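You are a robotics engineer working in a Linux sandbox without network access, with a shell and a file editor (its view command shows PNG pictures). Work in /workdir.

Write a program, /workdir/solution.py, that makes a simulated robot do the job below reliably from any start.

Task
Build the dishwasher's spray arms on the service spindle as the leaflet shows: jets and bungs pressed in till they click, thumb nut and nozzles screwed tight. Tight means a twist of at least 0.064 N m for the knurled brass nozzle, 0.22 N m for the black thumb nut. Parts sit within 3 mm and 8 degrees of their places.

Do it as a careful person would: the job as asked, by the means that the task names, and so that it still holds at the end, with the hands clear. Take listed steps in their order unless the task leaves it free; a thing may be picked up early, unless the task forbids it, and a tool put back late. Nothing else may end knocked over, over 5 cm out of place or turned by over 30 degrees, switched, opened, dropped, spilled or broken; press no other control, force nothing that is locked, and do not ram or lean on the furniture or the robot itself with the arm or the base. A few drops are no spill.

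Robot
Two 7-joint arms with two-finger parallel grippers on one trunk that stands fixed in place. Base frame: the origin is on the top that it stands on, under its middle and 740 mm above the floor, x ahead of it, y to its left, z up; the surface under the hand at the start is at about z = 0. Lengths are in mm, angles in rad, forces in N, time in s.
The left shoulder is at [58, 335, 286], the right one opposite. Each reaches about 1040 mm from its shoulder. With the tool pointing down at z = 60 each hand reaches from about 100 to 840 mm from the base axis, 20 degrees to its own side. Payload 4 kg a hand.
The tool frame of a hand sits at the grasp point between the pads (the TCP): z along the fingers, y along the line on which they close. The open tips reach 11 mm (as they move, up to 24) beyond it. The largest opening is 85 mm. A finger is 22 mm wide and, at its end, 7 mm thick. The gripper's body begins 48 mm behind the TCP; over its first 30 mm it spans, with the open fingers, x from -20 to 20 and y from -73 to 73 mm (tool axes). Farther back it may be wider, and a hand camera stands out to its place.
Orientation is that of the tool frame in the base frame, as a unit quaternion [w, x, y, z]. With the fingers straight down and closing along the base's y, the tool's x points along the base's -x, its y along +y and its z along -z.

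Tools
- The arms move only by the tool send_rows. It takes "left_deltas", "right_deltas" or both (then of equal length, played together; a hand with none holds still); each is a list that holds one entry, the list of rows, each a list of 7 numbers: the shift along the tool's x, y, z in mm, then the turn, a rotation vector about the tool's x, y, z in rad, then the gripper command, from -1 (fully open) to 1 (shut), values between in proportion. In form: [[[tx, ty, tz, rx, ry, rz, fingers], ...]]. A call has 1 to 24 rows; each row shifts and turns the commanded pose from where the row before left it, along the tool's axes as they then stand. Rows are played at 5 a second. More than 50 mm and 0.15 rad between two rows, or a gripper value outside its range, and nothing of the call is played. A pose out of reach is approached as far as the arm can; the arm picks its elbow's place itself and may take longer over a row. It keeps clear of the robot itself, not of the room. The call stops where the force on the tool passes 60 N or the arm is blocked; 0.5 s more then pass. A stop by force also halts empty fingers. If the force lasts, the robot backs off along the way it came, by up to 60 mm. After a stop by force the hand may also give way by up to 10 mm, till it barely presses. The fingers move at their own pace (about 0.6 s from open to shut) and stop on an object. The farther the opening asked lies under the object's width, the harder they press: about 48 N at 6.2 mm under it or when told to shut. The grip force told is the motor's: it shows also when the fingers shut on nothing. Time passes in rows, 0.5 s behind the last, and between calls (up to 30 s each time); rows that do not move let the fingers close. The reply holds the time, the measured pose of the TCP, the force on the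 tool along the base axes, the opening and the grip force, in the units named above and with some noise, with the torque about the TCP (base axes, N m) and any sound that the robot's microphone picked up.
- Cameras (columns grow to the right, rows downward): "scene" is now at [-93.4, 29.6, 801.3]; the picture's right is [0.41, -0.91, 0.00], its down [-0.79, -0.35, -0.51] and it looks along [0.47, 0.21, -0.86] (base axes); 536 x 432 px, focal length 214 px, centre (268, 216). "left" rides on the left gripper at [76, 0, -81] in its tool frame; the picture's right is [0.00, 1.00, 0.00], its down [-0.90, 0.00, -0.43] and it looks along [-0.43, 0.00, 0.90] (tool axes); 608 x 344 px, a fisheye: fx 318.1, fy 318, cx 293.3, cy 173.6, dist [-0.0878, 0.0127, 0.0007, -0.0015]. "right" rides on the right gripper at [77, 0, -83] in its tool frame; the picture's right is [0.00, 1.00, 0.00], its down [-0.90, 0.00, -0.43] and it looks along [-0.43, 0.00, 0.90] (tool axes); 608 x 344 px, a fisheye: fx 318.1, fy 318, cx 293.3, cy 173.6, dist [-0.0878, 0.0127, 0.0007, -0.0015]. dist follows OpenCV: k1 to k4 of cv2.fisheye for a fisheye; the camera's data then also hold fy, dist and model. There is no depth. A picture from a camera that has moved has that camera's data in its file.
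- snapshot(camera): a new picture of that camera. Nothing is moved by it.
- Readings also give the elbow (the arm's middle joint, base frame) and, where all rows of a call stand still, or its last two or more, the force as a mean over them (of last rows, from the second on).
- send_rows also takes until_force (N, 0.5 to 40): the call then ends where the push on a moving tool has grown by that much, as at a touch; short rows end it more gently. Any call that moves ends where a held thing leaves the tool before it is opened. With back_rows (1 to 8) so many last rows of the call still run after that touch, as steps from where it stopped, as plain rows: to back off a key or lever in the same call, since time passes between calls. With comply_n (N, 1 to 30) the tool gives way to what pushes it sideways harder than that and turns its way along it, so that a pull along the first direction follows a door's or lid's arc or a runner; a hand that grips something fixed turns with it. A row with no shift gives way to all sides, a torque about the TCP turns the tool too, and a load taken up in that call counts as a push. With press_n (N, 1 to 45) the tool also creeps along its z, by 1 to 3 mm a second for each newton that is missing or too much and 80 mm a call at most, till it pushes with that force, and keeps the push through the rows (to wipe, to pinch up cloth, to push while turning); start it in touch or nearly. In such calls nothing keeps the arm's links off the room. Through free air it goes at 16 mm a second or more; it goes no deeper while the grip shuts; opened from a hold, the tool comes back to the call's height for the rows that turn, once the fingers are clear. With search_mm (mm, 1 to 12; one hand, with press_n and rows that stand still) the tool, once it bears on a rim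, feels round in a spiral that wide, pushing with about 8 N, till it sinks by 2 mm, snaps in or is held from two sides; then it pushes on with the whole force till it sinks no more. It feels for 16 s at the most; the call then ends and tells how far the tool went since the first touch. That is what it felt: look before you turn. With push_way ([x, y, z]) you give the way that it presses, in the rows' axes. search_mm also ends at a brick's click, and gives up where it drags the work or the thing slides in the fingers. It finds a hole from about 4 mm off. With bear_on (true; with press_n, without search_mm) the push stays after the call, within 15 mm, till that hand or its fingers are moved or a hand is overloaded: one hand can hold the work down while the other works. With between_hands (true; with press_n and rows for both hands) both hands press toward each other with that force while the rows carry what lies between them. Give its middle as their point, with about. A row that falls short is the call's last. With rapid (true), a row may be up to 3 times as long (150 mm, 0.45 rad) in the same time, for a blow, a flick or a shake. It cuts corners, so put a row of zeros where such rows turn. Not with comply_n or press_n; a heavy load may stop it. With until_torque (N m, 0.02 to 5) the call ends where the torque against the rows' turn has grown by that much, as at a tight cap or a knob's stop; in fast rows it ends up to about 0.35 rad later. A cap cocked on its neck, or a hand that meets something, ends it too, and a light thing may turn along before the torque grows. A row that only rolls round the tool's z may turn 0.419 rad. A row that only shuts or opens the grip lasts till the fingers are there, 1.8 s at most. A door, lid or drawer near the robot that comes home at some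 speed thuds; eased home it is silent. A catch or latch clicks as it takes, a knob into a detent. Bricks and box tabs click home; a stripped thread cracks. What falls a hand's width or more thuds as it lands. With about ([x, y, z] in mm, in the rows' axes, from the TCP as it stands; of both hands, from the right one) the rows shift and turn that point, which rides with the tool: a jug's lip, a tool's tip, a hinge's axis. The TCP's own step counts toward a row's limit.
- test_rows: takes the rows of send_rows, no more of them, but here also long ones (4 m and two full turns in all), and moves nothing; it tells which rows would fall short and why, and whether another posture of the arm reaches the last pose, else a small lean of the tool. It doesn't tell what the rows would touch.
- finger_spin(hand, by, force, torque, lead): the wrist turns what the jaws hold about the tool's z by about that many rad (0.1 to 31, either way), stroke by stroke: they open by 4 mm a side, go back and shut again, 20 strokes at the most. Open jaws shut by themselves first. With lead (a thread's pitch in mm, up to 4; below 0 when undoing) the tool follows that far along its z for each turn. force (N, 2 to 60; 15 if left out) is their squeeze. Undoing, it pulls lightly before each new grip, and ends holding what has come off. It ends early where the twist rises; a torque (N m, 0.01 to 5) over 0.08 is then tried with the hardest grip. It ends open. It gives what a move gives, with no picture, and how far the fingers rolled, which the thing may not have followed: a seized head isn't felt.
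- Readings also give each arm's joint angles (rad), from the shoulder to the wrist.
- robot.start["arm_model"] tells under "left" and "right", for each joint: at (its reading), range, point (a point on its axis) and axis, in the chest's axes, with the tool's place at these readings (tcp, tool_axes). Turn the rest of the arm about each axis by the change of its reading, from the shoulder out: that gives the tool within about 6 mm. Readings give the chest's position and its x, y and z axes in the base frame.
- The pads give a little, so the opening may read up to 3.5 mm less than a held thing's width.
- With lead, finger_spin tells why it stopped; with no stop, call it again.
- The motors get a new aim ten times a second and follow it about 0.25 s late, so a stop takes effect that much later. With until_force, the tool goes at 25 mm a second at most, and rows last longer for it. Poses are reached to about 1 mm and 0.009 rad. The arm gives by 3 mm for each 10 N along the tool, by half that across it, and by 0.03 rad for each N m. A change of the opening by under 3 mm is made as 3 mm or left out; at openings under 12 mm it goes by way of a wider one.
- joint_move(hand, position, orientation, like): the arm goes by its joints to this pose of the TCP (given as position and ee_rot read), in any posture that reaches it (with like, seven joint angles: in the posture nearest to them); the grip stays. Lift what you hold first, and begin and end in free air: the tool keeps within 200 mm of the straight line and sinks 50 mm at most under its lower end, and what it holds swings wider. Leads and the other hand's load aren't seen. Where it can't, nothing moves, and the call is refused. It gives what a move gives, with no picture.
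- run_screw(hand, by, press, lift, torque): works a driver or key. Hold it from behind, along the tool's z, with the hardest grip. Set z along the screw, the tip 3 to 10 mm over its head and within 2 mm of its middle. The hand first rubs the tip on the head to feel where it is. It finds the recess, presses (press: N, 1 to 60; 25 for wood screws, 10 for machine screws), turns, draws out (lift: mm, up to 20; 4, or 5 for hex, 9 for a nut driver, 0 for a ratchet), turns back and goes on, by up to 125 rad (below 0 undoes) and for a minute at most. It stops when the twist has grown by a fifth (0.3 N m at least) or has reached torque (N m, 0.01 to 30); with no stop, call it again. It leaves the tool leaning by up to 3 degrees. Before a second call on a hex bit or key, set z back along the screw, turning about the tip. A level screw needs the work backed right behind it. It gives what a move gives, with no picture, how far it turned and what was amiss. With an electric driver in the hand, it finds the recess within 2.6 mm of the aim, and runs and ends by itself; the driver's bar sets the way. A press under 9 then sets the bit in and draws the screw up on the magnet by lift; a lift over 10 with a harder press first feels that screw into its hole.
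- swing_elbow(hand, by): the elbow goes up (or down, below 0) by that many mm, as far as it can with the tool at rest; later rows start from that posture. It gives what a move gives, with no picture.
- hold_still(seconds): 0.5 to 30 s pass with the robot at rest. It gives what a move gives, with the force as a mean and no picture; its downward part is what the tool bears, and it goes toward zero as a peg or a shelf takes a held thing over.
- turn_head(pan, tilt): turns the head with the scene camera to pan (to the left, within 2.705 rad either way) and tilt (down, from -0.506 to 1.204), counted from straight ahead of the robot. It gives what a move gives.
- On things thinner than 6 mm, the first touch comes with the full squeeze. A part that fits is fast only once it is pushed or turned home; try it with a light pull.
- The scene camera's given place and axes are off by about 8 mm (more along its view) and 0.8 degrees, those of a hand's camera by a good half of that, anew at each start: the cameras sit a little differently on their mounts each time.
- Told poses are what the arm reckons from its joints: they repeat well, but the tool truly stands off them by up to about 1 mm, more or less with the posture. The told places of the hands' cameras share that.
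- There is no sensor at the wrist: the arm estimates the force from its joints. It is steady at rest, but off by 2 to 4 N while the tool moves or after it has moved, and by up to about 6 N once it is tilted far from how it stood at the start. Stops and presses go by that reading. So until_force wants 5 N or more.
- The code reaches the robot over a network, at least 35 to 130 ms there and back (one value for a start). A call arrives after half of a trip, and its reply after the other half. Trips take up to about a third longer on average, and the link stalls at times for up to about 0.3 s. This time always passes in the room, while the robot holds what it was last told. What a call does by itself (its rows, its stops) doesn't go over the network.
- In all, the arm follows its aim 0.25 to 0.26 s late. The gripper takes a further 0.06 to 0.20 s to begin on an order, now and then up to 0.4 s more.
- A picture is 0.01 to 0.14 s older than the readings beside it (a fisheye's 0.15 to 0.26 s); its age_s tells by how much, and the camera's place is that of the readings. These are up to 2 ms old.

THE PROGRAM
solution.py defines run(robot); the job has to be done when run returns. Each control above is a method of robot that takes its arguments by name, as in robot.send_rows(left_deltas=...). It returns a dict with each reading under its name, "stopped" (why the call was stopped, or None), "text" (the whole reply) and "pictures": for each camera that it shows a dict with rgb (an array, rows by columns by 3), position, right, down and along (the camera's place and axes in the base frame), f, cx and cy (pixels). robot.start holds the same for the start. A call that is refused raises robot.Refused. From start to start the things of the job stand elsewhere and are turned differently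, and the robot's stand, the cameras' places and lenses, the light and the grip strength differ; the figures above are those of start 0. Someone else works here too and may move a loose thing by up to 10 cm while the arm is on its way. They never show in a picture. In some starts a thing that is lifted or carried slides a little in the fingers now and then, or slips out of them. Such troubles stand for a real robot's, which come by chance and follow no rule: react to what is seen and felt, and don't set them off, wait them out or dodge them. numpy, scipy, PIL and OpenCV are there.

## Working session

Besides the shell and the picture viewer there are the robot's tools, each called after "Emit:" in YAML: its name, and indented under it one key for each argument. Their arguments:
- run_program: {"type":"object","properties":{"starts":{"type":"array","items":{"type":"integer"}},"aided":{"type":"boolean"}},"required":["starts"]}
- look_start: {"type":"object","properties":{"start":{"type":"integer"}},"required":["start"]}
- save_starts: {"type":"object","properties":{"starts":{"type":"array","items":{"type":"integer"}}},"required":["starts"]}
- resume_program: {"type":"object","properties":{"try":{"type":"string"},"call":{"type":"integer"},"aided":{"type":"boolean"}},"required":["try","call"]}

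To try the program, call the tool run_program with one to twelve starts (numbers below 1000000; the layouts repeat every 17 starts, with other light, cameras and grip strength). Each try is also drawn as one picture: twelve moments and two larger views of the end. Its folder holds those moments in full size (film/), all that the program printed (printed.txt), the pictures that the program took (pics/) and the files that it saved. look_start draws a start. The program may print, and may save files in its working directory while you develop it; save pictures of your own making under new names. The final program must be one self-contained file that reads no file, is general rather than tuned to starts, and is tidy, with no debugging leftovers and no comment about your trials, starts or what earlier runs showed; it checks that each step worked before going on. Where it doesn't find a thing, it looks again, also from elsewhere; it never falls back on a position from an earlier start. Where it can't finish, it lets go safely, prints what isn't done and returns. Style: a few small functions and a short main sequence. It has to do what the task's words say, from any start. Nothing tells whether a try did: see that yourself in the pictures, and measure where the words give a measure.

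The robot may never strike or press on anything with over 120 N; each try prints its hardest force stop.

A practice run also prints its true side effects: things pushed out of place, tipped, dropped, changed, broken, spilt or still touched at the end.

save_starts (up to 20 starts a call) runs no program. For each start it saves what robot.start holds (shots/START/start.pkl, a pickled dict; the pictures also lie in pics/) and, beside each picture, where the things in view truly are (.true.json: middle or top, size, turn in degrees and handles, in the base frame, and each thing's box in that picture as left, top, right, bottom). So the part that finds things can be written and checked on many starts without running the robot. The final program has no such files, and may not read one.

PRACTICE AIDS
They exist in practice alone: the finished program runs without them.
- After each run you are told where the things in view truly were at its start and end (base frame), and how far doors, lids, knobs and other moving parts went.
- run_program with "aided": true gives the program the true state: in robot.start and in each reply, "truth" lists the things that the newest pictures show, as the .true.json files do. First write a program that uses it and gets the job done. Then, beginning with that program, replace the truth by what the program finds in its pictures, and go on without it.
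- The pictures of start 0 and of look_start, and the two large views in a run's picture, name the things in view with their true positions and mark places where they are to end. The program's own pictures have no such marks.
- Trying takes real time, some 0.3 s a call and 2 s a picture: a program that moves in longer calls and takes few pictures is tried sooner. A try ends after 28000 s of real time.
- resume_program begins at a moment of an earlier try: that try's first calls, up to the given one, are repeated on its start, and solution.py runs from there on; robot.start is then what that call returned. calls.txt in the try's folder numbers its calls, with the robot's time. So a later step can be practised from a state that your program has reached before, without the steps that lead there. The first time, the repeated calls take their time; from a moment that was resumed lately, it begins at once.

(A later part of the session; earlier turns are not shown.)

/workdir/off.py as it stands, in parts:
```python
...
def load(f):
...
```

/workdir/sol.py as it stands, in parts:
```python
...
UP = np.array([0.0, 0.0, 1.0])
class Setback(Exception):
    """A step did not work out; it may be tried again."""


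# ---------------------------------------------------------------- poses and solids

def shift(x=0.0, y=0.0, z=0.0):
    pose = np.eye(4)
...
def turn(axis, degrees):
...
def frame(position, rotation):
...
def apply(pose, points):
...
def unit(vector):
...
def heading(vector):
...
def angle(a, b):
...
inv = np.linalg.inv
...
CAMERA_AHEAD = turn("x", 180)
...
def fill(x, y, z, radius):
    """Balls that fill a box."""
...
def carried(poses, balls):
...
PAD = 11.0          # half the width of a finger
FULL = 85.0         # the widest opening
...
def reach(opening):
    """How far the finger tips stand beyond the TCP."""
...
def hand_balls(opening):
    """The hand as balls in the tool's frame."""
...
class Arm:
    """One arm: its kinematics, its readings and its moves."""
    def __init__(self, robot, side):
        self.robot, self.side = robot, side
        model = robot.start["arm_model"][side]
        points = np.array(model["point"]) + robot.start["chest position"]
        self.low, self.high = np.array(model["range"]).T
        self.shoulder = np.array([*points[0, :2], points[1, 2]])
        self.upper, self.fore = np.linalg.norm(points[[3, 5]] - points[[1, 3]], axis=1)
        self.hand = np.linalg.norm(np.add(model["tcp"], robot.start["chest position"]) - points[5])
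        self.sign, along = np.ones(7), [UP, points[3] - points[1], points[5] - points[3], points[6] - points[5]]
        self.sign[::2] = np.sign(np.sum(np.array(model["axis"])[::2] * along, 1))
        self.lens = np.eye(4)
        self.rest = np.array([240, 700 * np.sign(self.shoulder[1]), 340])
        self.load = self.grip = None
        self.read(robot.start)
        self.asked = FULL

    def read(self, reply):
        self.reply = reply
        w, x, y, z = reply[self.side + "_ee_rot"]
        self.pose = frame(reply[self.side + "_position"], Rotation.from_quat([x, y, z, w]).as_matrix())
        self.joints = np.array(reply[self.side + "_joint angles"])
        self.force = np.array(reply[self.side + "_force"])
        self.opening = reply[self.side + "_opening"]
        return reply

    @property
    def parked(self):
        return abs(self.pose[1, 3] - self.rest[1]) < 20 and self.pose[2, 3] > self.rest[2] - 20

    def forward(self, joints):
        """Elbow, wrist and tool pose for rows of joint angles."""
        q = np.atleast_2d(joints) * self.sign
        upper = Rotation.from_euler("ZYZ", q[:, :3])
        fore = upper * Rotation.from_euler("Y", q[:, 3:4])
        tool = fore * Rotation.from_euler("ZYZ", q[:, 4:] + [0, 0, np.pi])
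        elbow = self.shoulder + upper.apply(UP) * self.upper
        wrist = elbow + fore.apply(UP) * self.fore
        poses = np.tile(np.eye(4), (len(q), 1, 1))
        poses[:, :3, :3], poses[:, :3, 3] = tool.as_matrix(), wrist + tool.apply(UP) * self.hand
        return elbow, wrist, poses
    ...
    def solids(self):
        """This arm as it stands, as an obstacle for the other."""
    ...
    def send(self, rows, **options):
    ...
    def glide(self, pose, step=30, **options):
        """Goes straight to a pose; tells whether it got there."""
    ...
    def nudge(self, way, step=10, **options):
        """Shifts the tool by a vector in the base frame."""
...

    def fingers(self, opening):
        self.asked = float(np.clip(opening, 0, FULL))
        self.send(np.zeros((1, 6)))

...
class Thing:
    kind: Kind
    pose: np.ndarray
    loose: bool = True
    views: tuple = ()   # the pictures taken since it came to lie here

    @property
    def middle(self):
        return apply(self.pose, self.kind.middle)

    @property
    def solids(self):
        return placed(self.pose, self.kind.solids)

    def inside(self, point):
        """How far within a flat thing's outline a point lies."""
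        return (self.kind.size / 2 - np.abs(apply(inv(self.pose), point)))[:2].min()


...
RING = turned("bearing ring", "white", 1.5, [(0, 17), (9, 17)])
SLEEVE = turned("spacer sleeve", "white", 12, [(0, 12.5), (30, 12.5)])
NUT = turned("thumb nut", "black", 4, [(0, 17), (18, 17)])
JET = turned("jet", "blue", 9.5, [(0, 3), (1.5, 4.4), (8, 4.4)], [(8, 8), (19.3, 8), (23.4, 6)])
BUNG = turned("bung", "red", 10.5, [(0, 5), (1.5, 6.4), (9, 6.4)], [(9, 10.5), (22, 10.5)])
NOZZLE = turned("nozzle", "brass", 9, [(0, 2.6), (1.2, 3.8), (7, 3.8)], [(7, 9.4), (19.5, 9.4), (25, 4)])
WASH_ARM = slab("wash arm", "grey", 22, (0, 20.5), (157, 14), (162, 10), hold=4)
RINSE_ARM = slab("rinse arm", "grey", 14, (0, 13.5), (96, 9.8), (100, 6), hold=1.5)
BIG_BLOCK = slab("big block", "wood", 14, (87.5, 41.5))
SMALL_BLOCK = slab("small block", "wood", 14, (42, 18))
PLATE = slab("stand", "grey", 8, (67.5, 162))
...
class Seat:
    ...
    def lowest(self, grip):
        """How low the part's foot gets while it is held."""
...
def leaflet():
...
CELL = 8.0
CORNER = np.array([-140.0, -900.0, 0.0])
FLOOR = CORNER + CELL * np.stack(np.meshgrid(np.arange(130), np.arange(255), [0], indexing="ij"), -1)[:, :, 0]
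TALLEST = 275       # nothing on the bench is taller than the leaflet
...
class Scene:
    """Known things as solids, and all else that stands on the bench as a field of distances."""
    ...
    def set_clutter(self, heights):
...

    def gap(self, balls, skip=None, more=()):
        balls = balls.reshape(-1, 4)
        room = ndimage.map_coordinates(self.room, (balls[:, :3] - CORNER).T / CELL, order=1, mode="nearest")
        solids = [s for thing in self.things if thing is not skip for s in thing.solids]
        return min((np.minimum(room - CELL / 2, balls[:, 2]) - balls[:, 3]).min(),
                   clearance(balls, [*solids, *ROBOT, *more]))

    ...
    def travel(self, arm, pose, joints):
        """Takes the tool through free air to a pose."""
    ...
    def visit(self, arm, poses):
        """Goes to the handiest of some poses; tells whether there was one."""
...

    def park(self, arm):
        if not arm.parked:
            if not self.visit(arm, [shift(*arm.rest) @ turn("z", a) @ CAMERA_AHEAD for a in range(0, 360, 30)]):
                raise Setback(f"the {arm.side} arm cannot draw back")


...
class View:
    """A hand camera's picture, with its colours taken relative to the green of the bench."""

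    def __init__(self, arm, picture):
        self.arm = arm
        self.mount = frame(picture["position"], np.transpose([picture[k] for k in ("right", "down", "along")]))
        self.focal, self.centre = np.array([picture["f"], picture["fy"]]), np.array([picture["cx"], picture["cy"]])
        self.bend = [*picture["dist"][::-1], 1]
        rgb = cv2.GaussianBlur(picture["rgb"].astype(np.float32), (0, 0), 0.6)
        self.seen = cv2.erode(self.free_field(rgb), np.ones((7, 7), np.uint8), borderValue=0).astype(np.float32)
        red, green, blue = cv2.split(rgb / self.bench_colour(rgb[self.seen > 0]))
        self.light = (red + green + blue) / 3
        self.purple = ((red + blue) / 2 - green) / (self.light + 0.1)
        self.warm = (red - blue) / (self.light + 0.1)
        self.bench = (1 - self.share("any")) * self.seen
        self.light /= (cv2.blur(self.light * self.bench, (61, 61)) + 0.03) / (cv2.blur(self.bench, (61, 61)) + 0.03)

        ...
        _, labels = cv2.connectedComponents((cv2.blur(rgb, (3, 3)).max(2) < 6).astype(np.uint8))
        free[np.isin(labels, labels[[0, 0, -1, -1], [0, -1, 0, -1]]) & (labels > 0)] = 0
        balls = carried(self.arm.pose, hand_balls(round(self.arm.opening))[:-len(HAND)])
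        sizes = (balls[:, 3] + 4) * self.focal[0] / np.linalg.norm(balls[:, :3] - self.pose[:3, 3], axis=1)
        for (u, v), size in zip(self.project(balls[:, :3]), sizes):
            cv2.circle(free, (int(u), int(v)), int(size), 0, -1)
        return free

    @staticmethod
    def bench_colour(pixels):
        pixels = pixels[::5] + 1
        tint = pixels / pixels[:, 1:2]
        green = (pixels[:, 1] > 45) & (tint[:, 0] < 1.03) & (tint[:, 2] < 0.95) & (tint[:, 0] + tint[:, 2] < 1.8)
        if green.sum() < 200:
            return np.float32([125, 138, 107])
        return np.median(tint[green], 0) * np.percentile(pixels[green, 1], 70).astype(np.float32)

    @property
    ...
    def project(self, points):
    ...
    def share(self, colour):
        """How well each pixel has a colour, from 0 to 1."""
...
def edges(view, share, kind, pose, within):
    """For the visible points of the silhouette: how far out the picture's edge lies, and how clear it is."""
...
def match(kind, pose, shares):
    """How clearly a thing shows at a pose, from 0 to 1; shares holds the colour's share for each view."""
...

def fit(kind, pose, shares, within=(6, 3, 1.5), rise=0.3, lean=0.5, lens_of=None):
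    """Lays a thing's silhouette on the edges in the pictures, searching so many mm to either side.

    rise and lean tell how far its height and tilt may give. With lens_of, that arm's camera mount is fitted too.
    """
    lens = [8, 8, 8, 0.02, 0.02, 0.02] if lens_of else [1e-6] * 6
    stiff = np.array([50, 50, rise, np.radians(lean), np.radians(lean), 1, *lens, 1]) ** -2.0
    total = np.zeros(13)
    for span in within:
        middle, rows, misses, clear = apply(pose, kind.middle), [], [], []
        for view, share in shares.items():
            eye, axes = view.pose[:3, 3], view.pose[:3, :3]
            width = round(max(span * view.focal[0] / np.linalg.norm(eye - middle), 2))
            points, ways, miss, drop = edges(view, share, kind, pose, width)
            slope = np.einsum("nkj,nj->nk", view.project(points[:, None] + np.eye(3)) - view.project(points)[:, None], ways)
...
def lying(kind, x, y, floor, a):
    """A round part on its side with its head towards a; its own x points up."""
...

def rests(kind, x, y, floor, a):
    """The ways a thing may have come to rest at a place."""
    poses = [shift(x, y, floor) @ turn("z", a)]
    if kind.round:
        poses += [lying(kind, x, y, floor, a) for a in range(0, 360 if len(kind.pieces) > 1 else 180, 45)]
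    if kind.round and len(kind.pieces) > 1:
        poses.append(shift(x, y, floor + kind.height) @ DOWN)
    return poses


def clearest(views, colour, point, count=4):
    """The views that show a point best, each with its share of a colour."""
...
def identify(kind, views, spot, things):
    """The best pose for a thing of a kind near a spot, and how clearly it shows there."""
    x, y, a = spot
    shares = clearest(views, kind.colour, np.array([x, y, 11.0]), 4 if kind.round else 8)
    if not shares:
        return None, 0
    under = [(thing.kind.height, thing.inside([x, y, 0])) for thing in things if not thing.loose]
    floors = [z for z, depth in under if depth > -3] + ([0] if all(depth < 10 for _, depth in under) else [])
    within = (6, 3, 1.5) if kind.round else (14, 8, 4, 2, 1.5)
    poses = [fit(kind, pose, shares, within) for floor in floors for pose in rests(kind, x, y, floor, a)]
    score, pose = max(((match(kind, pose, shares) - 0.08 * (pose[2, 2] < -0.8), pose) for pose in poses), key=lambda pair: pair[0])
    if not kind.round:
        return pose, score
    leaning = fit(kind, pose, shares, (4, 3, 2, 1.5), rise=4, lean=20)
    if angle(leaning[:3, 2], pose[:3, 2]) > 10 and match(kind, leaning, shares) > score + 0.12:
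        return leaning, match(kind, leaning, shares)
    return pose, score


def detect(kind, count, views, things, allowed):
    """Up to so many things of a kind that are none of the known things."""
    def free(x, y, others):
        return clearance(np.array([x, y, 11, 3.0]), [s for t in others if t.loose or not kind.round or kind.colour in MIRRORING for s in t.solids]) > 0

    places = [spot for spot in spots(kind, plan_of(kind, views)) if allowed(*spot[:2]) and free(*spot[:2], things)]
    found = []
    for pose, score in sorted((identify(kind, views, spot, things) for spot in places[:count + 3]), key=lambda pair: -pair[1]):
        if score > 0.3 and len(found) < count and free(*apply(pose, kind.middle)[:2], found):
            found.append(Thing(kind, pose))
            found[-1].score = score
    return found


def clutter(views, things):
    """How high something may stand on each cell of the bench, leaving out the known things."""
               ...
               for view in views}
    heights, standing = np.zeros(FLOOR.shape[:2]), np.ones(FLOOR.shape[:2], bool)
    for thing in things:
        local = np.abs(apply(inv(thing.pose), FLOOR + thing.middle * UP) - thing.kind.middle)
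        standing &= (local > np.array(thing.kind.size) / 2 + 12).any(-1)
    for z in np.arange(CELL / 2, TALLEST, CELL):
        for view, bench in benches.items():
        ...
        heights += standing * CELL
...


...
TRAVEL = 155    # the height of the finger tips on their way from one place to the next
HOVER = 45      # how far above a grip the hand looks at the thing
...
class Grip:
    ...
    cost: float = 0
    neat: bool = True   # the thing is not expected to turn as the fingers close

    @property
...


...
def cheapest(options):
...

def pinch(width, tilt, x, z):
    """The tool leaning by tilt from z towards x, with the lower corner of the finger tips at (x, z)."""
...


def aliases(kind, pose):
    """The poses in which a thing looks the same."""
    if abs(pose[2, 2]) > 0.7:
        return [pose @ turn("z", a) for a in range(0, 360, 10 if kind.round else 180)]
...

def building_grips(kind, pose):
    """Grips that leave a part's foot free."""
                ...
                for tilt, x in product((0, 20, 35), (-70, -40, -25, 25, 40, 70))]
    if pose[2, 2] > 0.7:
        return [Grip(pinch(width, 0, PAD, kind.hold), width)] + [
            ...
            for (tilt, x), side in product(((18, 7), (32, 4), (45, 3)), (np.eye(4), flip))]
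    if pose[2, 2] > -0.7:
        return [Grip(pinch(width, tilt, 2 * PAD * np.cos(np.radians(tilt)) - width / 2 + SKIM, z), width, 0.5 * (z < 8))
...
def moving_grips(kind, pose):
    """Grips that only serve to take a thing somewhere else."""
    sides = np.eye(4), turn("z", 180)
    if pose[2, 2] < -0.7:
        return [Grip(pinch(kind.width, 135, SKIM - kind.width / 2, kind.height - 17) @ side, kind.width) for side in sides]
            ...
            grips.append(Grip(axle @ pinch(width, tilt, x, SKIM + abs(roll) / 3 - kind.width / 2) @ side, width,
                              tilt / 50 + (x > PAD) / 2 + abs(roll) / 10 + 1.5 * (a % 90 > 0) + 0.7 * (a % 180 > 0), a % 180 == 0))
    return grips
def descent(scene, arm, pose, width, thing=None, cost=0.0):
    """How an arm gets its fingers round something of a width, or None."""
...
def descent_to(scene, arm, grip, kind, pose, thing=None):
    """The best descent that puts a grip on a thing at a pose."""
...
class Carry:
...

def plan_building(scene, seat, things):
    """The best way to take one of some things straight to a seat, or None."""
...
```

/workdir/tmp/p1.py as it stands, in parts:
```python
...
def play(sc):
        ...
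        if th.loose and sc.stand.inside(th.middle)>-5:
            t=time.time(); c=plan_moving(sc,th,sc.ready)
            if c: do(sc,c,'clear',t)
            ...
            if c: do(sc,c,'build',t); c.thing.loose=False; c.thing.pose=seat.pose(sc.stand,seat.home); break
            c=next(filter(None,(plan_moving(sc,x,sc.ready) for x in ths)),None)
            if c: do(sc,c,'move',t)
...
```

```bash
cd /workdir && df -h . | tail -1 && python3 - <<'E'
p='src/f_plan.py'; s=open(p).read()
s=s.replace('''def pinch(width''','''def pinch(width''',1)
a=s.index('def plan_building'); s=s[:a]+'''def seatings(scene, seat, attitude):
    """For a part that stands or lies so: the grips with which it can be seated, each with its descent."""
    options = [(grip, descent_to(scene, arm, grip, seat.kind, seat.pose(scene.stand, seat.lowest(grip))))
               for arm, grip in product(scene.ready, building_grips(seat.kind, attitude))]
    return sorted((option for option in options if option[1]), key=lambda option: option[1].cost)


def best_carry(scene, thing, pose, options):
    """The best way to take a thing from a pose to its seat, or None."""
    best = None
    for grip, leave in options:
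        if best is None or leave.cost + grip.cost < best.cost:
            take = descent_to(scene, leave.arm, grip, thing.kind, pose, thing)
            best = cheapest([best, take and Carry(thing, grip, take, leave)])
    return best


def plan_building(scene, seat, things):
    """The best way to take one of some things straight to a seat, or None."""
    attitudes = {round(thing.pose[2, 2]): thing.pose for thing in things}
    options = {up: seatings(scene, seat, pose) for up, pose in attitudes.items()}
    return cheapest(best_carry(scene, thing, thing.pose, options[round(thing.pose[2, 2])]) for thing in things)


def free_poses(scene, arm, thing, attitude):
    """For one roomy place on the bench after another, the poses in which a thing could be left there."""
    kind, y = thing.kind, scene.stand.middle[1]
    x_half, y_half = np.array([kind.span, kind.span if kind.round else kind.width / 2]) + 40
    footprint = fill((-x_half, x_half), (-y_half, y_half), (3, 19), 8)
    places = np.array([(x, y + dy, 0) for x in range(180, 521, 30) for dy in range(-390, 391, 30)])
    effort = (np.abs(np.linalg.norm((places - arm.shoulder)[:, :2], axis=1) - 430)
              + 0.4 * np.linalg.norm(places - thing.middle, axis=1))
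    for place in places[effort.argsort()]:
        grounds = [shift(*place) @ turn("z", a) for a in range(0, 360, 360 if kind.round and attitude[2, 2] > 0.5 else 30)]
        poses = [ground @ attitude for ground in grounds if scene.gap(carried(ground, footprint), thing) > 2]
        if poses:
            yield poses


def plan_leaving(scene, arm, thing, grip, seat):
    """The best descent that leaves a thing on the free bench, such that it can be taken from there to a seat."""
    attitude = np.eye(4) if thing.pose[2, 2] > 0.5 else lying(thing.kind, 0, 0, 0, 0)
    options = seatings(scene, seat, attitude)
    for poses in islice(free_poses(scene, arm, thing, attitude), 0, 90, 3):
        leaves = []
        for pose in poses:
            leave = descent_to(scene, arm, grip, thing.kind, pose, thing)
            onward = leave and best_carry(scene, thing, pose, options)
            if onward:
                leave.cost += onward.cost
                leaves.append(leave)
        if leaves:
            return cheapest(leaves)
    return None


def plan_moving(scene, thing, seat):
    """A way to move a thing to where it is easier to take, or None."""
    takes = []
    for grip in sorted(moving_grips(thing.kind, thing.pose), key=lambda grip: grip.cost):
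        if len(takes) > 3 and grip.cost > min(cost for cost, _, _ in takes):
            break
        for arm in scene.ready:
            take = descent_to(scene, arm, grip, thing.kind, thing.pose, thing)
            if take:
                takes.append((take.cost + 0.7 * arm.parked, grip, take))
    for _, grip, take in sorted(takes, key=lambda option: option[0])[:4]:
        leave = plan_leaving(scene, take.arm, thing, grip, seat)
        if leave:
            return Carry(thing, grip, take, leave)
    return None
'''
s=s.replace('abs(pose[2, 2]) > 0.7','abs(pose[2, 2]) > 0.5').replace('pose[2, 2] > 0.7','pose[2, 2] > 0.5').replace('pose[2, 2] > -0.7','pose[2, 2] > -0.5').replace('pose[2, 2] < -0.7','pose[2, 2] < -0.5')
s=s.replace("    neat: bool = True   # the thing is not expected to turn as the fingers close\n","").replace(", a % 180 == 0))","))")
open(p,'w').write(s)

p='src/d_vision.py'; s=open(p).read()
s=s.replace('def __init__(self, arm, picture):','def __init__(self, arm, picture, hiding=()):')
s=s.replace('''        red, green, blue = cv2.split''','''        for middle, half, radius in hiding:
            corners = fill(*zip(-half - [radius, radius, 0], half + [radius, radius, 0]), 4)
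            ... 
        red, green, blue = cv2.split''') if 0 else s
s=s.replace('''    @staticmethod
    def bench_colour''','''    def hide(self, solids):
        """Leaves out of the picture what some solids cover."""
        a = np.radians(np.arange(22.5, 360, 45))
        ring = np.column_stack([np.cos(a), np.sin(a), 0 * a])
        for middle, half, radius in solids:
            corners = (np.array(list(product((-1, -0.5, 0, 0.5, 1), (-1, 1), (-1, 1))))[:, None] * half + ring * (radius + 1.5))
            pixels = self.project(apply(middle, corners.reshape(-1, 3)))
            cv2.fillConvexPoly(self.seen, cv2.convexHull(pixels.astype(np.int32)), 0)

    @staticmethod
    def bench_colour''').replace('def __init__(self, arm, picture, hiding=()):','def __init__(self, arm, picture):')
s=s.replace('within=(6, 3, 1.5), rise=0.3, lean=0.5, lens_of=None):','within=(6, 3, 1.5), roam=50, rise=0.1, lean=0.2, lens_of=None):')
s=s.replace("rise and lean tell how far its height and tilt may give. With lens_of, that arm's camera mount is fitted too.","roam, rise and lean tell how far its place, height and tilt may give.\n    With lens_of, that arm's camera mount is fitted too.")
s=s.replace("np.array([50, 50, rise, np.radians(lean), np.radians(lean), 1, *lens, 1])","np.array([roam, roam, rise, np.radians(lean), np.radians(lean), roam / 100, *lens, 1])")
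s=s.replace("self.bench = (1 - self.share(\"any\")) * self.seen\n        self.light /= (cv2.blur(self.light * self.bench, (61, 61)) + 0.03) / (cv2.blur(self.bench, (61, 61)) + 0.03)","bench = (1 - self.share(\"any\")) * self.seen\n        self.light /= (cv2.blur(self.light * bench, (61, 61)) + 0.03) / (cv2.blur(bench, (61, 61)) + 0.03)")
open(p,'w').write(s)

p='src/e_find.py'; s=open(p).read()
s=s.replace("within = (6, 3, 1.5) if kind.round","within = (6, 4, 3, 1.5) if kind.round")
s=s.replace('''        if score > 0.3 and len(found) < count and free(*apply(pose, kind.middle)[:2], found):
            found.append(Thing(kind, pose))
            found[-1].score = score''','''        if score > 0.45 and len(found) < count and free(*apply(pose, kind.middle)[:2], found):
            found.append(Thing(kind, pose, kind.hold > 0, tuple(views)))''')
s=s.replace("for thing in things if not thing.loose]\n","for thing in things if not thing.kind.hold]\n")
s=s.replace('''        return leaning, match(kind, leaning, shares)
    return pose, score''','''        return rolled_up(leaning), match(kind, leaning, shares)
    return rolled_up(pose), score''')
s=s.replace('''def rests(''','''def rolled_up(pose):
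    """A round part's pose, turned about its axis so that its own x points up as far as it can."""
    return pose @ turn("z", heading(pose[2]))


def rests(''')
open(p,'w').write(s)

p='src/b_arm.py'; s=open(p).read()
s=s.replace('''        self.load = self.grip = None
''','''        self.load = self.grip = self.held = None
        self.clicks = 0
''')
s=s.replace('''        self.opening = reply[self.side + "_opening"]
        return reply''','''        self.opening = reply[self.side + "_opening"]
        self.clicks += len(re.findall("heard:.*(snap|click)", reply.get("text", "")))
        if self.held and self.opening < self.held - 3:
            self.held = None
            raise Setback(f"the {self.load.kind.name} slipped")
        return reply''')
s=s.replace('''    def fingers(self, opening):''','''    def lower(self, pose):
        """Lets the tool down till it bears on something; tells how far above a pose that is."""
        for _ in range(4):
            height = self.pose[2, 3]
            if self.glide(pose, 4, until_force=8) or height - self.pose[2, 3] < 1:
                break
        return self.pose[2, 3] - pose[2, 3]

    def press(self, force, rows=None, **options):
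        """Pushes straight down."""
        rows = np.zeros((3, 6)) if rows is None else rows
        return self.send(rows, press_n=force, push_way=(-self.pose[2, :3]).tolist(), **options)

    def fingers(self, opening):''')
open(p,'w').write(s)

p='src/c_scene.py'; s=open(p).read()
s=s.replace('''    def park(self, arm):''','''    def use(self, arm):
        """Makes room for one arm."""
        for other in self.arms:
            if other is not arm:
                self.park(other)

    def park(self, arm):''')
s=s.replace('''    def gap(self''','''    @property
    def fixtures(self):
        """What stands up from the stand."""
        return [s for thing in self.things if thing.kind.hold and not thing.loose for s in thing.solids] + (
            self.stand.solids[1:] if self.stand else [])

    def gap(self''')
open(p,'w').write(s)
E
cat > src/g_look.py <<'E'


# ---------------------------------------------------------------- looking

OVERVIEW = [(340, 380, 0), (300, 700, 45), (560, 640, 30), (640, 330, 0), (580, 40, -20), (330, 60, -45)]
STOCK = {BIG_BLOCK: 1, SMALL_BLOCK: 1, WASH_ARM: 1, RINSE_ARM: 1, JET: 6, BUNG: 2, NOZZLE: 2, RING: 1, SLEEVE: 1, NUT: 1}


def look(arm):
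    time.sleep(0.3)     # pictures lag behind the arm
    return View(arm, arm.robot.snapshot(camera=arm.side)["pictures"][arm.side])


def camera_over(point, height, side):
    """Tool poses from which the hand's camera sees a point from a side."""
    return [shift(*point[:2], height) @ turn("z", side) @ turn("y", tilt) @ shift(45) @ CAMERA_AHEAD for tilt in (0, -15, 15)]


def overview(scene, arm):
    """Pictures of the bench before one arm, from above all that may stand on it."""
    views, mirror = [], np.sign(arm.shoulder[1])
    for x, y, a in OVERVIEW:
        if not scene.stand or abs(y * mirror - scene.stand.middle[1]) < 600:
            if scene.visit(arm, [shift(x, y * mirror, TALLEST + 55) @ turn("z", a * mirror) @ CAMERA_AHEAD]):
                views.append(look(arm))
    return views


def find_stand(scene, views):
    for stand in detect(PLATE, 1, views, [], lambda x, y: True):
        ahead = heading(stand.pose[:, 0]) + 180 * (stand.pose[0, 0] < 0)
        stand.pose = shift(*stand.pose[:2, 3]) @ turn("z", ahead)
        scene.stand = stand
        scene.things.append(stand)


def calibrate(scene, arm, views):
    """Looks at the stand from all sides to learn how the camera sits on the hand; returns the pictures that can be trusted."""
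    stand, close = scene.stand, []
    out = unit((stand.middle - arm.shoulder) * [1, 1, 0])
    for side, height in ((135, 190), (45, 230), (-45, 190), (-135, 230)):
        if any(scene.visit(arm, camera_over(stand.middle - out * back, height, heading(out) + side)) for back in (0, 90, 170)):
            close.append(look(arm))
    if len(close) < 3:
        return []
    shares = {view: view.share(PLATE.colour) for view in views + close}
    pose = fit(PLATE, stand.pose, shares, (12, 8, 5, 3, 2, 1.5, 1.5), 0.02 if scene.ready else 50, 0.01, 0.01, arm)
    if match(PLATE, pose, shares) < 0.5:
        return []
    stand.pose = pose
    scene.ready.append(arm)
    return views + close


def in_work_area(scene, x, y):
    """Tells whether a place belongs to this job, rather than to the next one or to the leaflet."""
    i, j = np.round((np.array([x, y]) - CORNER[:2]) / CELL).astype(int)
    return abs(y - scene.stand.middle[1]) < 520 and scene.heights[i, j] < 100


def survey(scene):
    """Finds the stand, the parts, and what else is in the way."""
    views = []
    for arm in scene.arms:
        arm.nudge(UP * max(TALLEST + 55 - arm.pose[2, 3], 0), 40)
    for arm in scene.arms:
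        if not scene.stand or np.linalg.norm((scene.stand.middle - arm.shoulder)[:2]) < 830:
            scene.use(arm)
            wide = overview(scene, arm)
            if not scene.stand:
                find_stand(scene, wide)
            if scene.stand:
                scene.set_clutter(clutter(views + wide, scene.things))
                views += calibrate(scene, arm, wide)
    if not scene.ready:
        raise Setback("the stand is not to be seen")
    scene.set_clutter(clutter(views, scene.things))
    for view in views:
        view.hide(scene.fixtures)
    for kind, count in STOCK.items():
        scene.things += detect(kind, count, views, scene.things, partial(in_work_area, scene))
    scene.set_clutter(clutter(views, scene.things))
    for kind, count in STOCK.items():
        while kind.hold and sum(thing.kind is kind for thing in scene.things) < count:
            seek(scene, kind, scene.stand.middle)


def glance(scene, point, side):
    """A picture of a place on the bench, by whichever arm gets there."""
    for arm in sorted(scene.ready, key=lambda arm: np.linalg.norm(point - arm.shoulder) + 300 * arm.parked):
        out = unit((point - arm.shoulder) * [1, 1, 0])
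        scene.use(arm)
        arm.asked = FULL
        for height, along in product((200, 280), (0, 90, -90, 170)):
            if scene.visit(arm, camera_over(point + out * along, height, heading(out) + side)):
                arm.fingers(FULL)
                view = look(arm)
                view.hide(scene.fixtures)
                return [view]
    return []


def seek(scene, kind, near):
    """Looks for one more thing of a kind: near a place first, and then all over the bench."""
    places = [np.array([x, scene.stand.middle[1] + y, 0]) for x in (210, 450) for y in range(-400, 401, 200)]
    for place in [near * [1, 1, 0]] + sorted(places, key=lambda place: np.linalg.norm(place - near)):
        views = glance(scene, place, 60) + glance(scene, place, -60)
        found = views and detect(kind, 1, views, scene.things, lambda x, y: (
            in_work_area(scene, x, y) and np.hypot(x - place[0], y - place[1]) < 190))
        if found:
            scene.things += found
            scene.set_clutter(scene.heights * ~covered(found[0]))
            return
    raise Setback(f"a {kind.name} is not to be found")


def close_look(scene, arm, thing):
    """Mends a thing's pose by a picture from just above it; returns the move that the hand's aim needs."""
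    kind, before, view = thing.kind, thing.pose, look(arm)
    view.hide(scene.fixtures)
    close = {view: view.share(kind.colour)}
    if len(edges(view, close[view], kind, before, 1)[0]) < 20:
        return np.eye(4)
    pose = fit(kind, before, close, (6, 4, 2, 1.5))
    if match(kind, pose, close) < 0.45:
        thing.views = None
        raise Setback(f"the {kind.name} is no longer there")
    thing.views = (*thing.views, view)
    if kind.round:
        other, score = identify(kind, thing.views, (*apply(pose, kind.middle)[:2], 0), scene.things)
        if len(thing.views) > 1 and tilt_between(kind, other, pose) > 15 and score > match(
                kind, pose, clearest(thing.views, kind.colour, thing.middle)) + 0.03:
            thing.pose = other
            raise Setback(f"the {kind.name} lies otherwise")
        spin = Rotation.align_vectors([pose[:3, 2]], [before[:3, 2]])[0].as_matrix()
        thing.pose = frame(apply(pose, kind.middle), spin) @ shift(*-thing.middle) @ before
    else:
        thing.pose = fit(kind, pose, clearest(thing.views, kind.colour, thing.middle, 6), (6, 3, 1.5))
    return thing.pose @ inv(before)


def tilt_between(kind, a, b):
    tilt = angle(a[:3, 2], b[:3, 2])
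    return tilt if len(kind.pieces) > 1 else min(tilt, 180 - tilt)
E
python3 - <<'E'
p='/workdir/src/e_find.py'; s=open(p).read()
s=s.replace('''    for thing in things:
        local = np.abs(apply(inv(thing.pose), FLOOR + thing.middle * UP) - thing.kind.middle)
        standing &= (local > np.array(thing.kind.size) / 2 + 12).any(-1)
''','''    for thing in things:
        standing &= ~covered(thing)
''')
s=s.replace('''def clutter(''','''def covered(thing):
    """The cells of the bench under a thing and just around it."""
    local = np.abs(apply(inv(thing.pose), FLOOR + thing.middle * UP) - thing.kind.middle)
    return (local < thing.kind.size / 2 + 12).all(-1)


def clutter(''')
open(p,'w').write(s)
E
cat > src/h_steps.py <<'E'


# ---------------------------------------------------------------- handling

def come_over(scene, way, height):
    """Brings the hand to a height above the end of a descent."""
    scene.use(way.arm)
    scene.travel(way.arm, way.top, way.joints)
    if not way.arm.load:
        way.arm.asked = way.opening
    if not way.arm.glide(shift(z=height) @ way.pose, 25):
        raise Setback("something is in the hand's way")


def rise(arm):
    """Takes the hand straight up into free air."""
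    tips = apply(arm.pose, UP * reach(arm.opening))[2]
    if tips < TRAVEL - 5:
        arm.nudge(UP * 12, 6)
        arm.nudge(UP * (TRAVEL - tips - 12), 25)


def take(scene, carry):
    arm, thing = carry.take.arm, carry.thing
    come_over(scene, carry.take, HOVER)
    pose = close_look(scene, arm, thing) @ carry.take.pose
    if np.linalg.norm((pose - carry.take.pose)[:3, 3]) > 6:
        raise Setback(f"the {thing.kind.name} has shifted")
    arm.glide(shift(z=thing.kind.height + 6) @ pose, 15)
    short = arm.lower(pose)
    if short > 3:
        raise Setback(f"the fingers do not get round the {thing.kind.name}")
    if arm.reply["stopped"]:
        arm.nudge(UP)
    arm.fingers(0)
    thing.views = ()
    if not 0.8 * thing.kind.width < arm.opening < carry.grip.width + 3:
        arm.fingers(carry.take.opening)
        raise Setback(f"the fingers missed the {thing.kind.name}")
    arm.load, arm.grip, arm.held = thing, carry.grip.pose, arm.opening
    rise(arm)


def let_go(arm, opening):
    arm.load.pose = arm.pose @ inv(arm.grip)
    arm.load = arm.held = None
    arm.fingers(opening)
    rise(arm)


def put_down(scene, leave):
    """Leaves the held thing on the bench."""
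    arm, thing = leave.arm, leave.arm.load
    come_over(scene, leave, 18)
    arm.lower(shift(z=-1) @ leave.pose)
    pose = leave.pose @ inv(arm.grip)
    let_go(arm, leave.opening)
    thing.pose = pose


def feel_in(arm):
    """Feels for the hole that the held part bears beside; tells whether it went in."""
    return "sank" in (arm.press(12, search_mm=7)["stopped"] or "")


def wiggle(arm, seat):
    """Turns a spray arm to and fro on the spindle till it drops between the stand's cheeks."""
    pivot, height = apply(inv(arm.grip), [0, 0, 0]), arm.pose[2, 3]
    for degrees in (1, -2, 3.5, -5):
        rows = [[0, 0, 0, *np.radians(degrees) / 8 * arm.pose[2, :3]]] * 8
        arm.press(6, rows, about=pivot.tolist())
        if height - arm.pose[2, 3] > 3:
            return


def insert(scene, carry, seat):
    """Puts the held part on the spindle or into its hole."""
    arm, low = carry.leave.arm, seat.lowest(carry.grip)
    come_over(scene, carry.leave, seat.rim - low + 10)
    goal = shift(z=-1.5) @ carry.leave.pose
    short = arm.lower(goal)
    if short > seat.rim - low - 4:
        if not feel_in(arm):
            raise Setback(f"the {seat.kind.name} does not find its way in")
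        goal[:2, 3] = arm.pose[:2, 3]
        short = arm.lower(goal) if seat.rim - low > 10 else 0
    if short > 7 and not seat.kind.round:
        wiggle(arm, seat)
        short = arm.lower(shift(z=goal[2, 3] - arm.pose[2, 3]) @ arm.pose)
    if short > 7:
        raise Setback(f"the {seat.kind.name} does not go down")
    seat.part, seat.part.loose = arm.load, False
    let_go(arm, carry.leave.opening)
    seat.part.pose = seat.pose(scene.stand, seat.rest)


def descent_on(scene, seat, grips, sweep=0):
    """The best descent on a seated part; with sweep, the hand needs room to turn by so much either way."""
    ways = [descent(scene, arm, alias @ grip.pose, grip.width, seat.part, grip.cost + 0.7 * arm.parked)
            for arm, grip, alias in product(scene.ready, grips, aliases(seat.kind, seat.part.pose))]
    for way in filter(None, ways):
        swept = [way.pose @ turn("z", a) for a in np.linspace(-sweep, sweep, sweep // 8)]
        if sweep:
            way.cost += max(4 - scene.gap(carried(swept, hand_balls(round(way.opening))), seat.part), 0)
    if not any(ways):
        raise Setback(f"no hand gets at the {seat.kind.name}")
    return cheapest(ways)


def press_home(scene, seat):
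    """Presses on a part's head with shut fingers till it clicks."""
    way = descent_on(scene, seat, [Grip(pinch(0, 0, PAD, seat.kind.height), 0)])
    arm = way.arm
    come_over(scene, way, 10)
    clicks = arm.clicks
    if abs(arm.lower(shift(z=-6) @ way.pose) - 5.5) > 4.5 and arm.clicks == clicks:
        raise Misplaced(f"the {seat.kind.name} does not stand in its hole")
    for force in (25, 35, 45):
        if arm.clicks == clicks:
            arm.press(force, np.zeros((8, 6)))
    if arm.clicks == clicks:
        arm.nudge(-UP * 3, 0.5)
    rise(arm)
    if arm.clicks == clicks:
        raise Setback(f"the {seat.kind.name} does not click")


def screw_tight(scene, seat):
    """Turns a part down its thread till the twist rises."""
    kind = seat.kind
    way = descent_on(scene, seat, [Grip(pinch(kind.width, 0, PAD, kind.hold), kind.width)], 180)
    arm, whole = way.arm, 2 * np.pi * (seat.rest - seat.home) / seat.lead
    come_over(scene, way, kind.height + 4)
    if arm.lower(way.pose) > 3:
        raise Misplaced(f"the {kind.name} stands askew")
    arm.fingers(0)
    if abs(arm.opening - kind.width) > 3:
        arm.fingers(way.opening)
        raise Misplaced(f"the {kind.name} is not on its thread")
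    rolled, tight = 0, False
    while not tight and rolled < 1.4 * whole:
        reply = arm.read(arm.robot.finger_spin(hand=arm.side, by=min(1.45 * whole - rolled, 25), force=15, lead=seat.lead, torque=seat.twist))
        rolled += max(reply["fingers rolled"], 0.5)
        tight = "twist" in (reply["stopped"] or "")
    arm.fingers(way.opening)
    rise(arm)
    if not tight or rolled < 0.7 * whole:
        raise Setback(f"the {kind.name} does not screw tight")


# ---------------------------------------------------------------- the job

def move_aside(scene, things, seat):
    for thing in things:
        carry = plan_moving(scene, thing, seat)
        if carry:
            take(scene, carry)
            return put_down(scene, carry.leave)
    raise Setback(f"no hand gets at the {seat.kind.name}")


def recover(scene, seat):
    """Gets the hands empty and into free air, and finds again what has gone astray."""
    for arm in scene.arms:
        arm.held = None
        rise(arm)
        if arm.load and arm.opening > 3:
            leave = plan_leaving(scene, arm, arm.load, Grip(arm.grip, arm.opening), seat)
            if not leave:
                raise Setback(f"there is no place to put the {arm.load.kind.name}")
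            put_down(scene, leave)
        elif arm.load:
            arm.load.pose, arm.load.views, arm.load = arm.pose @ inv(arm.grip), None, None
    for thing in [thing for thing in scene.things if thing.views is None]:
        scene.things.remove(thing)
        seek(scene, thing.kind, thing.middle)


def persist(scene, seat, step):
    """Does a step, and after a setback tries it again."""
    for left in range(7, -1, -1):
        try:
            return step(scene, seat)
        except Setback as setback:
            if isinstance(setback, Misplaced):
                seat.part.loose, seat.part.views, seat.part = True, (), None
            if not left:
                raise
            note(setback)
        recover(scene, seat)


def clear_stand(scene, seat):
    """Moves the parts of a kind off the stand, before the spray arms cover them."""
    for thing in list(scene.things):
        if thing.loose and thing.kind is seat.kind and scene.stand.inside(thing.middle) > 0:
            move_aside(scene, [thing], seat)


def fit_part(scene, seat):
    for _ in range(3):
        if seat.part is None:
            things = [thing for thing in scene.things if thing.loose and thing.kind is seat.kind]
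            carry = plan_building(scene, seat, things)
            if carry:
                take(scene, carry)
                insert(scene, carry, seat)
            else:
                move_aside(scene, things, seat)
    if seat.part is None:
        raise Setback(f"the {seat.kind.name} cannot be brought to its place")
    if seat.home < seat.rest:
        (screw_tight if seat.lead else press_home)(scene, seat)
    seat.part.pose = seat.pose(scene.stand, seat.home)


def note(text):
    pass


def run(robot):
    scene, todo = Scene([Arm(robot, "left"), Arm(robot, "right")]), leaflet()
    try:
        survey(scene)
        for seat in {seat.kind: seat for seat in todo}.values():
            persist(scene, seat, clear_stand)
        while todo:
            persist(scene, todo[0], fit_part)
            todo.pop(0)
    except Setback as setback:
        print(f"Stopped, as {setback}. Not done:", ", ".join(seat.kind.name for seat in todo))
    for arm in scene.arms:
        scene.park(arm)
E
python3 - <<'E'
p='/workdir/src/a_geom.py'; s=open(p).read()
s=s.replace('''    """A step did not work out; it may be tried again."""
''','''    """A step did not work out; it may be tried again."""


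class Misplaced(Setback):
    """A part that was let go does not sit where it should."""
''')
open(p,'w').write(s)
E
cat > dev.py <<'E'


# ======== development tail (logging only) ========
import pickle as _pk, traceback as _tb
np.set_printoptions(precision=1, suppress=True, linewidth=170)
_L = open('log.txt', 'w', buffering=1); _S = dict(t=0, n=0, views=[], truth=None)
def _log(*a): print('%7.1f' % _S['t'], *a, file=_L)
def note(text): _log('!! SETBACK', text); print('%.0f setback: %s' % (_S['t'], text))
class _Proxy:
    def __init__(s, r): s._r = r; s.start = r.start; s.Refused = r.Refused
    def __getattr__(s, name):
        def call(**k):
            _S['n'] += 1
            try: o = getattr(s._r, name)(**k)
            except s.Refused as e: _log('   #%d' % _S['n'], name, 'REFUSED', e); raise
            _S['t'] = o.get('time', _S['t'])
            if name == 'snapshot': _S['truth'] = o.get('truth'); _S['pic'] = o['pictures'][k['camera']]; return o
            side = k.get('hand') or ('left' if 'left_deltas' in k else 'right')
            ex = ' | '.join(l for l in o['text'].split('\n') if not l.startswith(('left_', 'right_', 'chest', 'head', 'time')) and 'joints allow' not in l)
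            ex = ex.replace("the force on the tool changed by as much as was asked; the commanded pose now lies on the row's line, as far along as the tool got", 'FORCE')
            opts = {a: (np.round(b, 2).tolist() if not isinstance(b, str) else b) for a, b in k.items() if a not in ('hand', 'left_deltas', 'right_deltas', 'position', 'orientation', 'like', 'push_way')}
            _log('   #%d' % _S['n'], name[:5], side[0], opts or '', np.array(o[side + '_position']), 'F', np.array(o[side + '_force']), 'w', o[side + '_opening'], ex[:330])
            return o
        return call
def _true(kind, near):
    c = [t for t in _S['truth'] or [] if kind.name in t['name'] and 'leaf' not in t['name']]
    if not c: return ''
    t = min(c, key=lambda t: np.linalg.norm(np.array(t['centre']) - near))
    return 'TRUE err %s tilt %d yaw %d' % (near - t['centre'], t['tilt'], t['yaw'])
def _th(t): return '%s %s tilt %.0f hd %.1f' % (t.kind.name, t.middle, angle(t.pose[:3, 2], UP), heading(-t.pose[:3, 2] if t.kind.round else t.pose[:3, 0]))
def _wrap(name, before=None, after=None):
    f = globals()[name]
    def g(*a, **k):
        if before: _log(name, before(*a, **k))
        t = time.process_time(); r = f(*a, **k)
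        if after: _log(name, '->', after(r, *a, **k), '(%.1fs)' % (time.process_time() - t))
        return r
    globals()[name] = g
def _carry(c, *a): return c and '%s by %s tilt %.0f/%.0f grip %.1f cost %.1f/%.1f spare %.0f/%.0f to %s' % (_th(c.thing), c.take.arm.side, angle(c.take.pose[:3, 2], -UP), angle(c.leave.pose[:3, 2], -UP), c.grip.cost, c.take.cost, c.leave.cost, c.take.opening - c.grip.width, c.leave.opening - c.grip.width, c.leave.pose[:3, 3])
def _keep(v, arm):
    _S['views'].append(dict(side=arm.side, pic=dict(_S['pic']), pose=arm.pose, w=arm.opening, truth=_S['truth'], lens=arm.lens, time=_S['t'], n=_S['n'])); return 'view %d' % (len(_S['views']) - 1)
_wrap('look', after=_keep)
_wrap('plan_building', after=_carry); _wrap('plan_moving', after=_carry)
_wrap('survey', after=lambda r, sc: '\n' + '\n'.join('      ' + _th(t) for t in sc.things) + '\n' + str([(a.side, a.lens[:3, 3]) for a in sc.ready]))
_wrap('seek', lambda sc, k, near: (k.name, near), lambda r, sc, k, near: _th(sc.things[-1]) + ' ' + _true(k, sc.things[-1].middle))
_wrap('close_look', after=lambda r, sc, arm, t: '%s moved %s %s' % (_th(t), t.middle - apply(inv(r), t.middle), _true(t.kind, t.middle)))
_wrap('insert', lambda sc, c, s: (s.kind.name, s.x, s.y, c.leave.pose[:3, 3]))
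for _n in ('press_home', 'screw_tight', 'fit_part', 'recover'): _wrap(_n, lambda sc, s: (s.kind.name, s.x, s.y))
_wrap('put_down', lambda sc, l: l.pose[:3, 3]); _wrap('wiggle', lambda *a: ''); _wrap('take', lambda sc, c: c.take.pose[:3, 3])
def _peek(arm, what):
    if _AIDED and arm.load:
        look(arm); _log('   in hand', what, _true(arm.load.kind, apply(arm.pose @ inv(arm.grip), arm.load.kind.middle)))
_come = come_over
def come_over(scene, way, height): _come(scene, way, height); _peek(way.arm, 'before descent')
_run = run
def run(robot):
    global _AIDED
    _AIDED = 'truth' in robot.start
    try: _run(_Proxy(robot))
    except Exception: _log(_tb.format_exc()); raise
    finally: _pk.dump(_S['views'], open('views.pkl', 'wb')); print('time %.0f, cpu %.0f' % (_S['t'], time.process_time()))
E
cat > build.sh <<'E'
cat /workdir/src/[a-z]_*.py > /workdir/sol.py
E
cat > mk.sh <<'E'
sh /workdir/build.sh; cat /workdir/sol.py /workdir/dev.py > /workdir/solution.py; python3 -m pyflakes /workdir/sol.py 2>/dev/null; python3 -c "import ast;ast.parse(open('/workdir/solution.py').read())"
E
sh mk.sh; sed -i 's/plan_moving(sc,th,sc.ready)/plan_moving(sc,th,[q for q in leaflet() if q.kind is th.kind][-1])/; s/plan_moving(sc,x,sc.ready)/plan_moving(sc,x,seat)/' tmp/p1.py; time python3 tmp/p1.py 28
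```

```text
/dev/vda        252G  2.1G   80G   3% /
--- 28 (390, 70)
  clear jet           left  at [384. -24.  17.] tilt  10/ 10 grip 0.9 cost 1.8/3.5 open 7/14 route 3/2  3.6s
  clear jet           left  at [423.  82.  16.] tilt  12/ 12 grip 3.4 cost 4.7/5.5 open 7/14 route 2/2  9.6s
  clear nozzle        left  at [377. 118.  18.] tilt   0/  0 grip 0.7 cost 0.9/1.7 open 14/14 route 2/2  2.1s
  build bearing ring  left  at [ 274. -221.    5.] tilt  32/ 32 grip 0.6 cost 1.2/1.1 open 14/14 route 2/2  3.1s
  build wash arm      left  at [216.  33.  11.] tilt   0/  0 grip 0.7 cost 0.9/0.9 open 14/14 route 2/2  0.4s
  build jet           left  at [463. 355.   8.] tilt  21/ 69 grip 0.0 cost 0.2/0.4 open 14/14 route 2/2  1.2s
  build jet           left  at [480. 430.   8.] tilt  21/ 69 grip 0.0 cost 0.6/1.0 open 14/14 route 2/2  1.2s
  build jet           left  at [180. -80.   8.] tilt  10/ 80 grip 0.0 cost 0.5/1.0 open 14/14 route 2/4  1.3s
  build jet           right at [240. 225.   8.] tilt  21/ 69 grip 0.0 cost 0.6/0.4 open 14/14 route 2/4  1.3s
  move  jet           right at [195. 220.   8.] tilt   0/  0 grip 0.0 cost 0.4/2.3 open 14/14 route 3/2  3.0s
  build jet           left  at [210.  70.   8.] tilt  21/ 69 grip 0.0 cost 0.6/0.4 open 14/14 route 3/2  1.4s
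  build jet           right at [308. 242.   9.] tilt  16/ 74 grip 0.0 cost 0.7/0.4 open 14/14 route 3/4  1.3s
  build bung          right at [514. 152.  11.] tilt   0/  0 grip 0.0 cost 0.4/0.4 open 14/14 route 4/2  3.8s
  build bung          right at [519. 196.  11.] tilt  18/ 18 grip 0.4 cost 0.6/0.6 open 14/14 route 2/2  3.0s
  build spacer sleeve right at [ 366. -153.   15.] tilt   0/  0 grip 0.0 cost 0.3/0.1 open 14/14 route 2/2  3.0s
  build rinse arm     right at [ 489. -262.    7.] tilt   0/  0 grip 0.4 cost 0.7/0.5 open 14/14 route 2/2  0.4s
  build thumb nut     right at [517.  87.   9.] tilt   0/  0 grip 0.0 cost 0.7/0.0 open 14/14 route 2/2  2.1s
  build nozzle        left  at [390. 430.   9.] tilt  21/ 69 grip 0.0 cost 0.3/0.6 open 14/14 route 3/2  1.2s
  build nozzle        left  at [ 196. -226.   10.] tilt  16/ 74 grip 0.0 cost 0.8/0.4 open 14/14 route 3/4  1.1s
real	0m44.906s
user	0m44.858s
sys	0m0.170s
```

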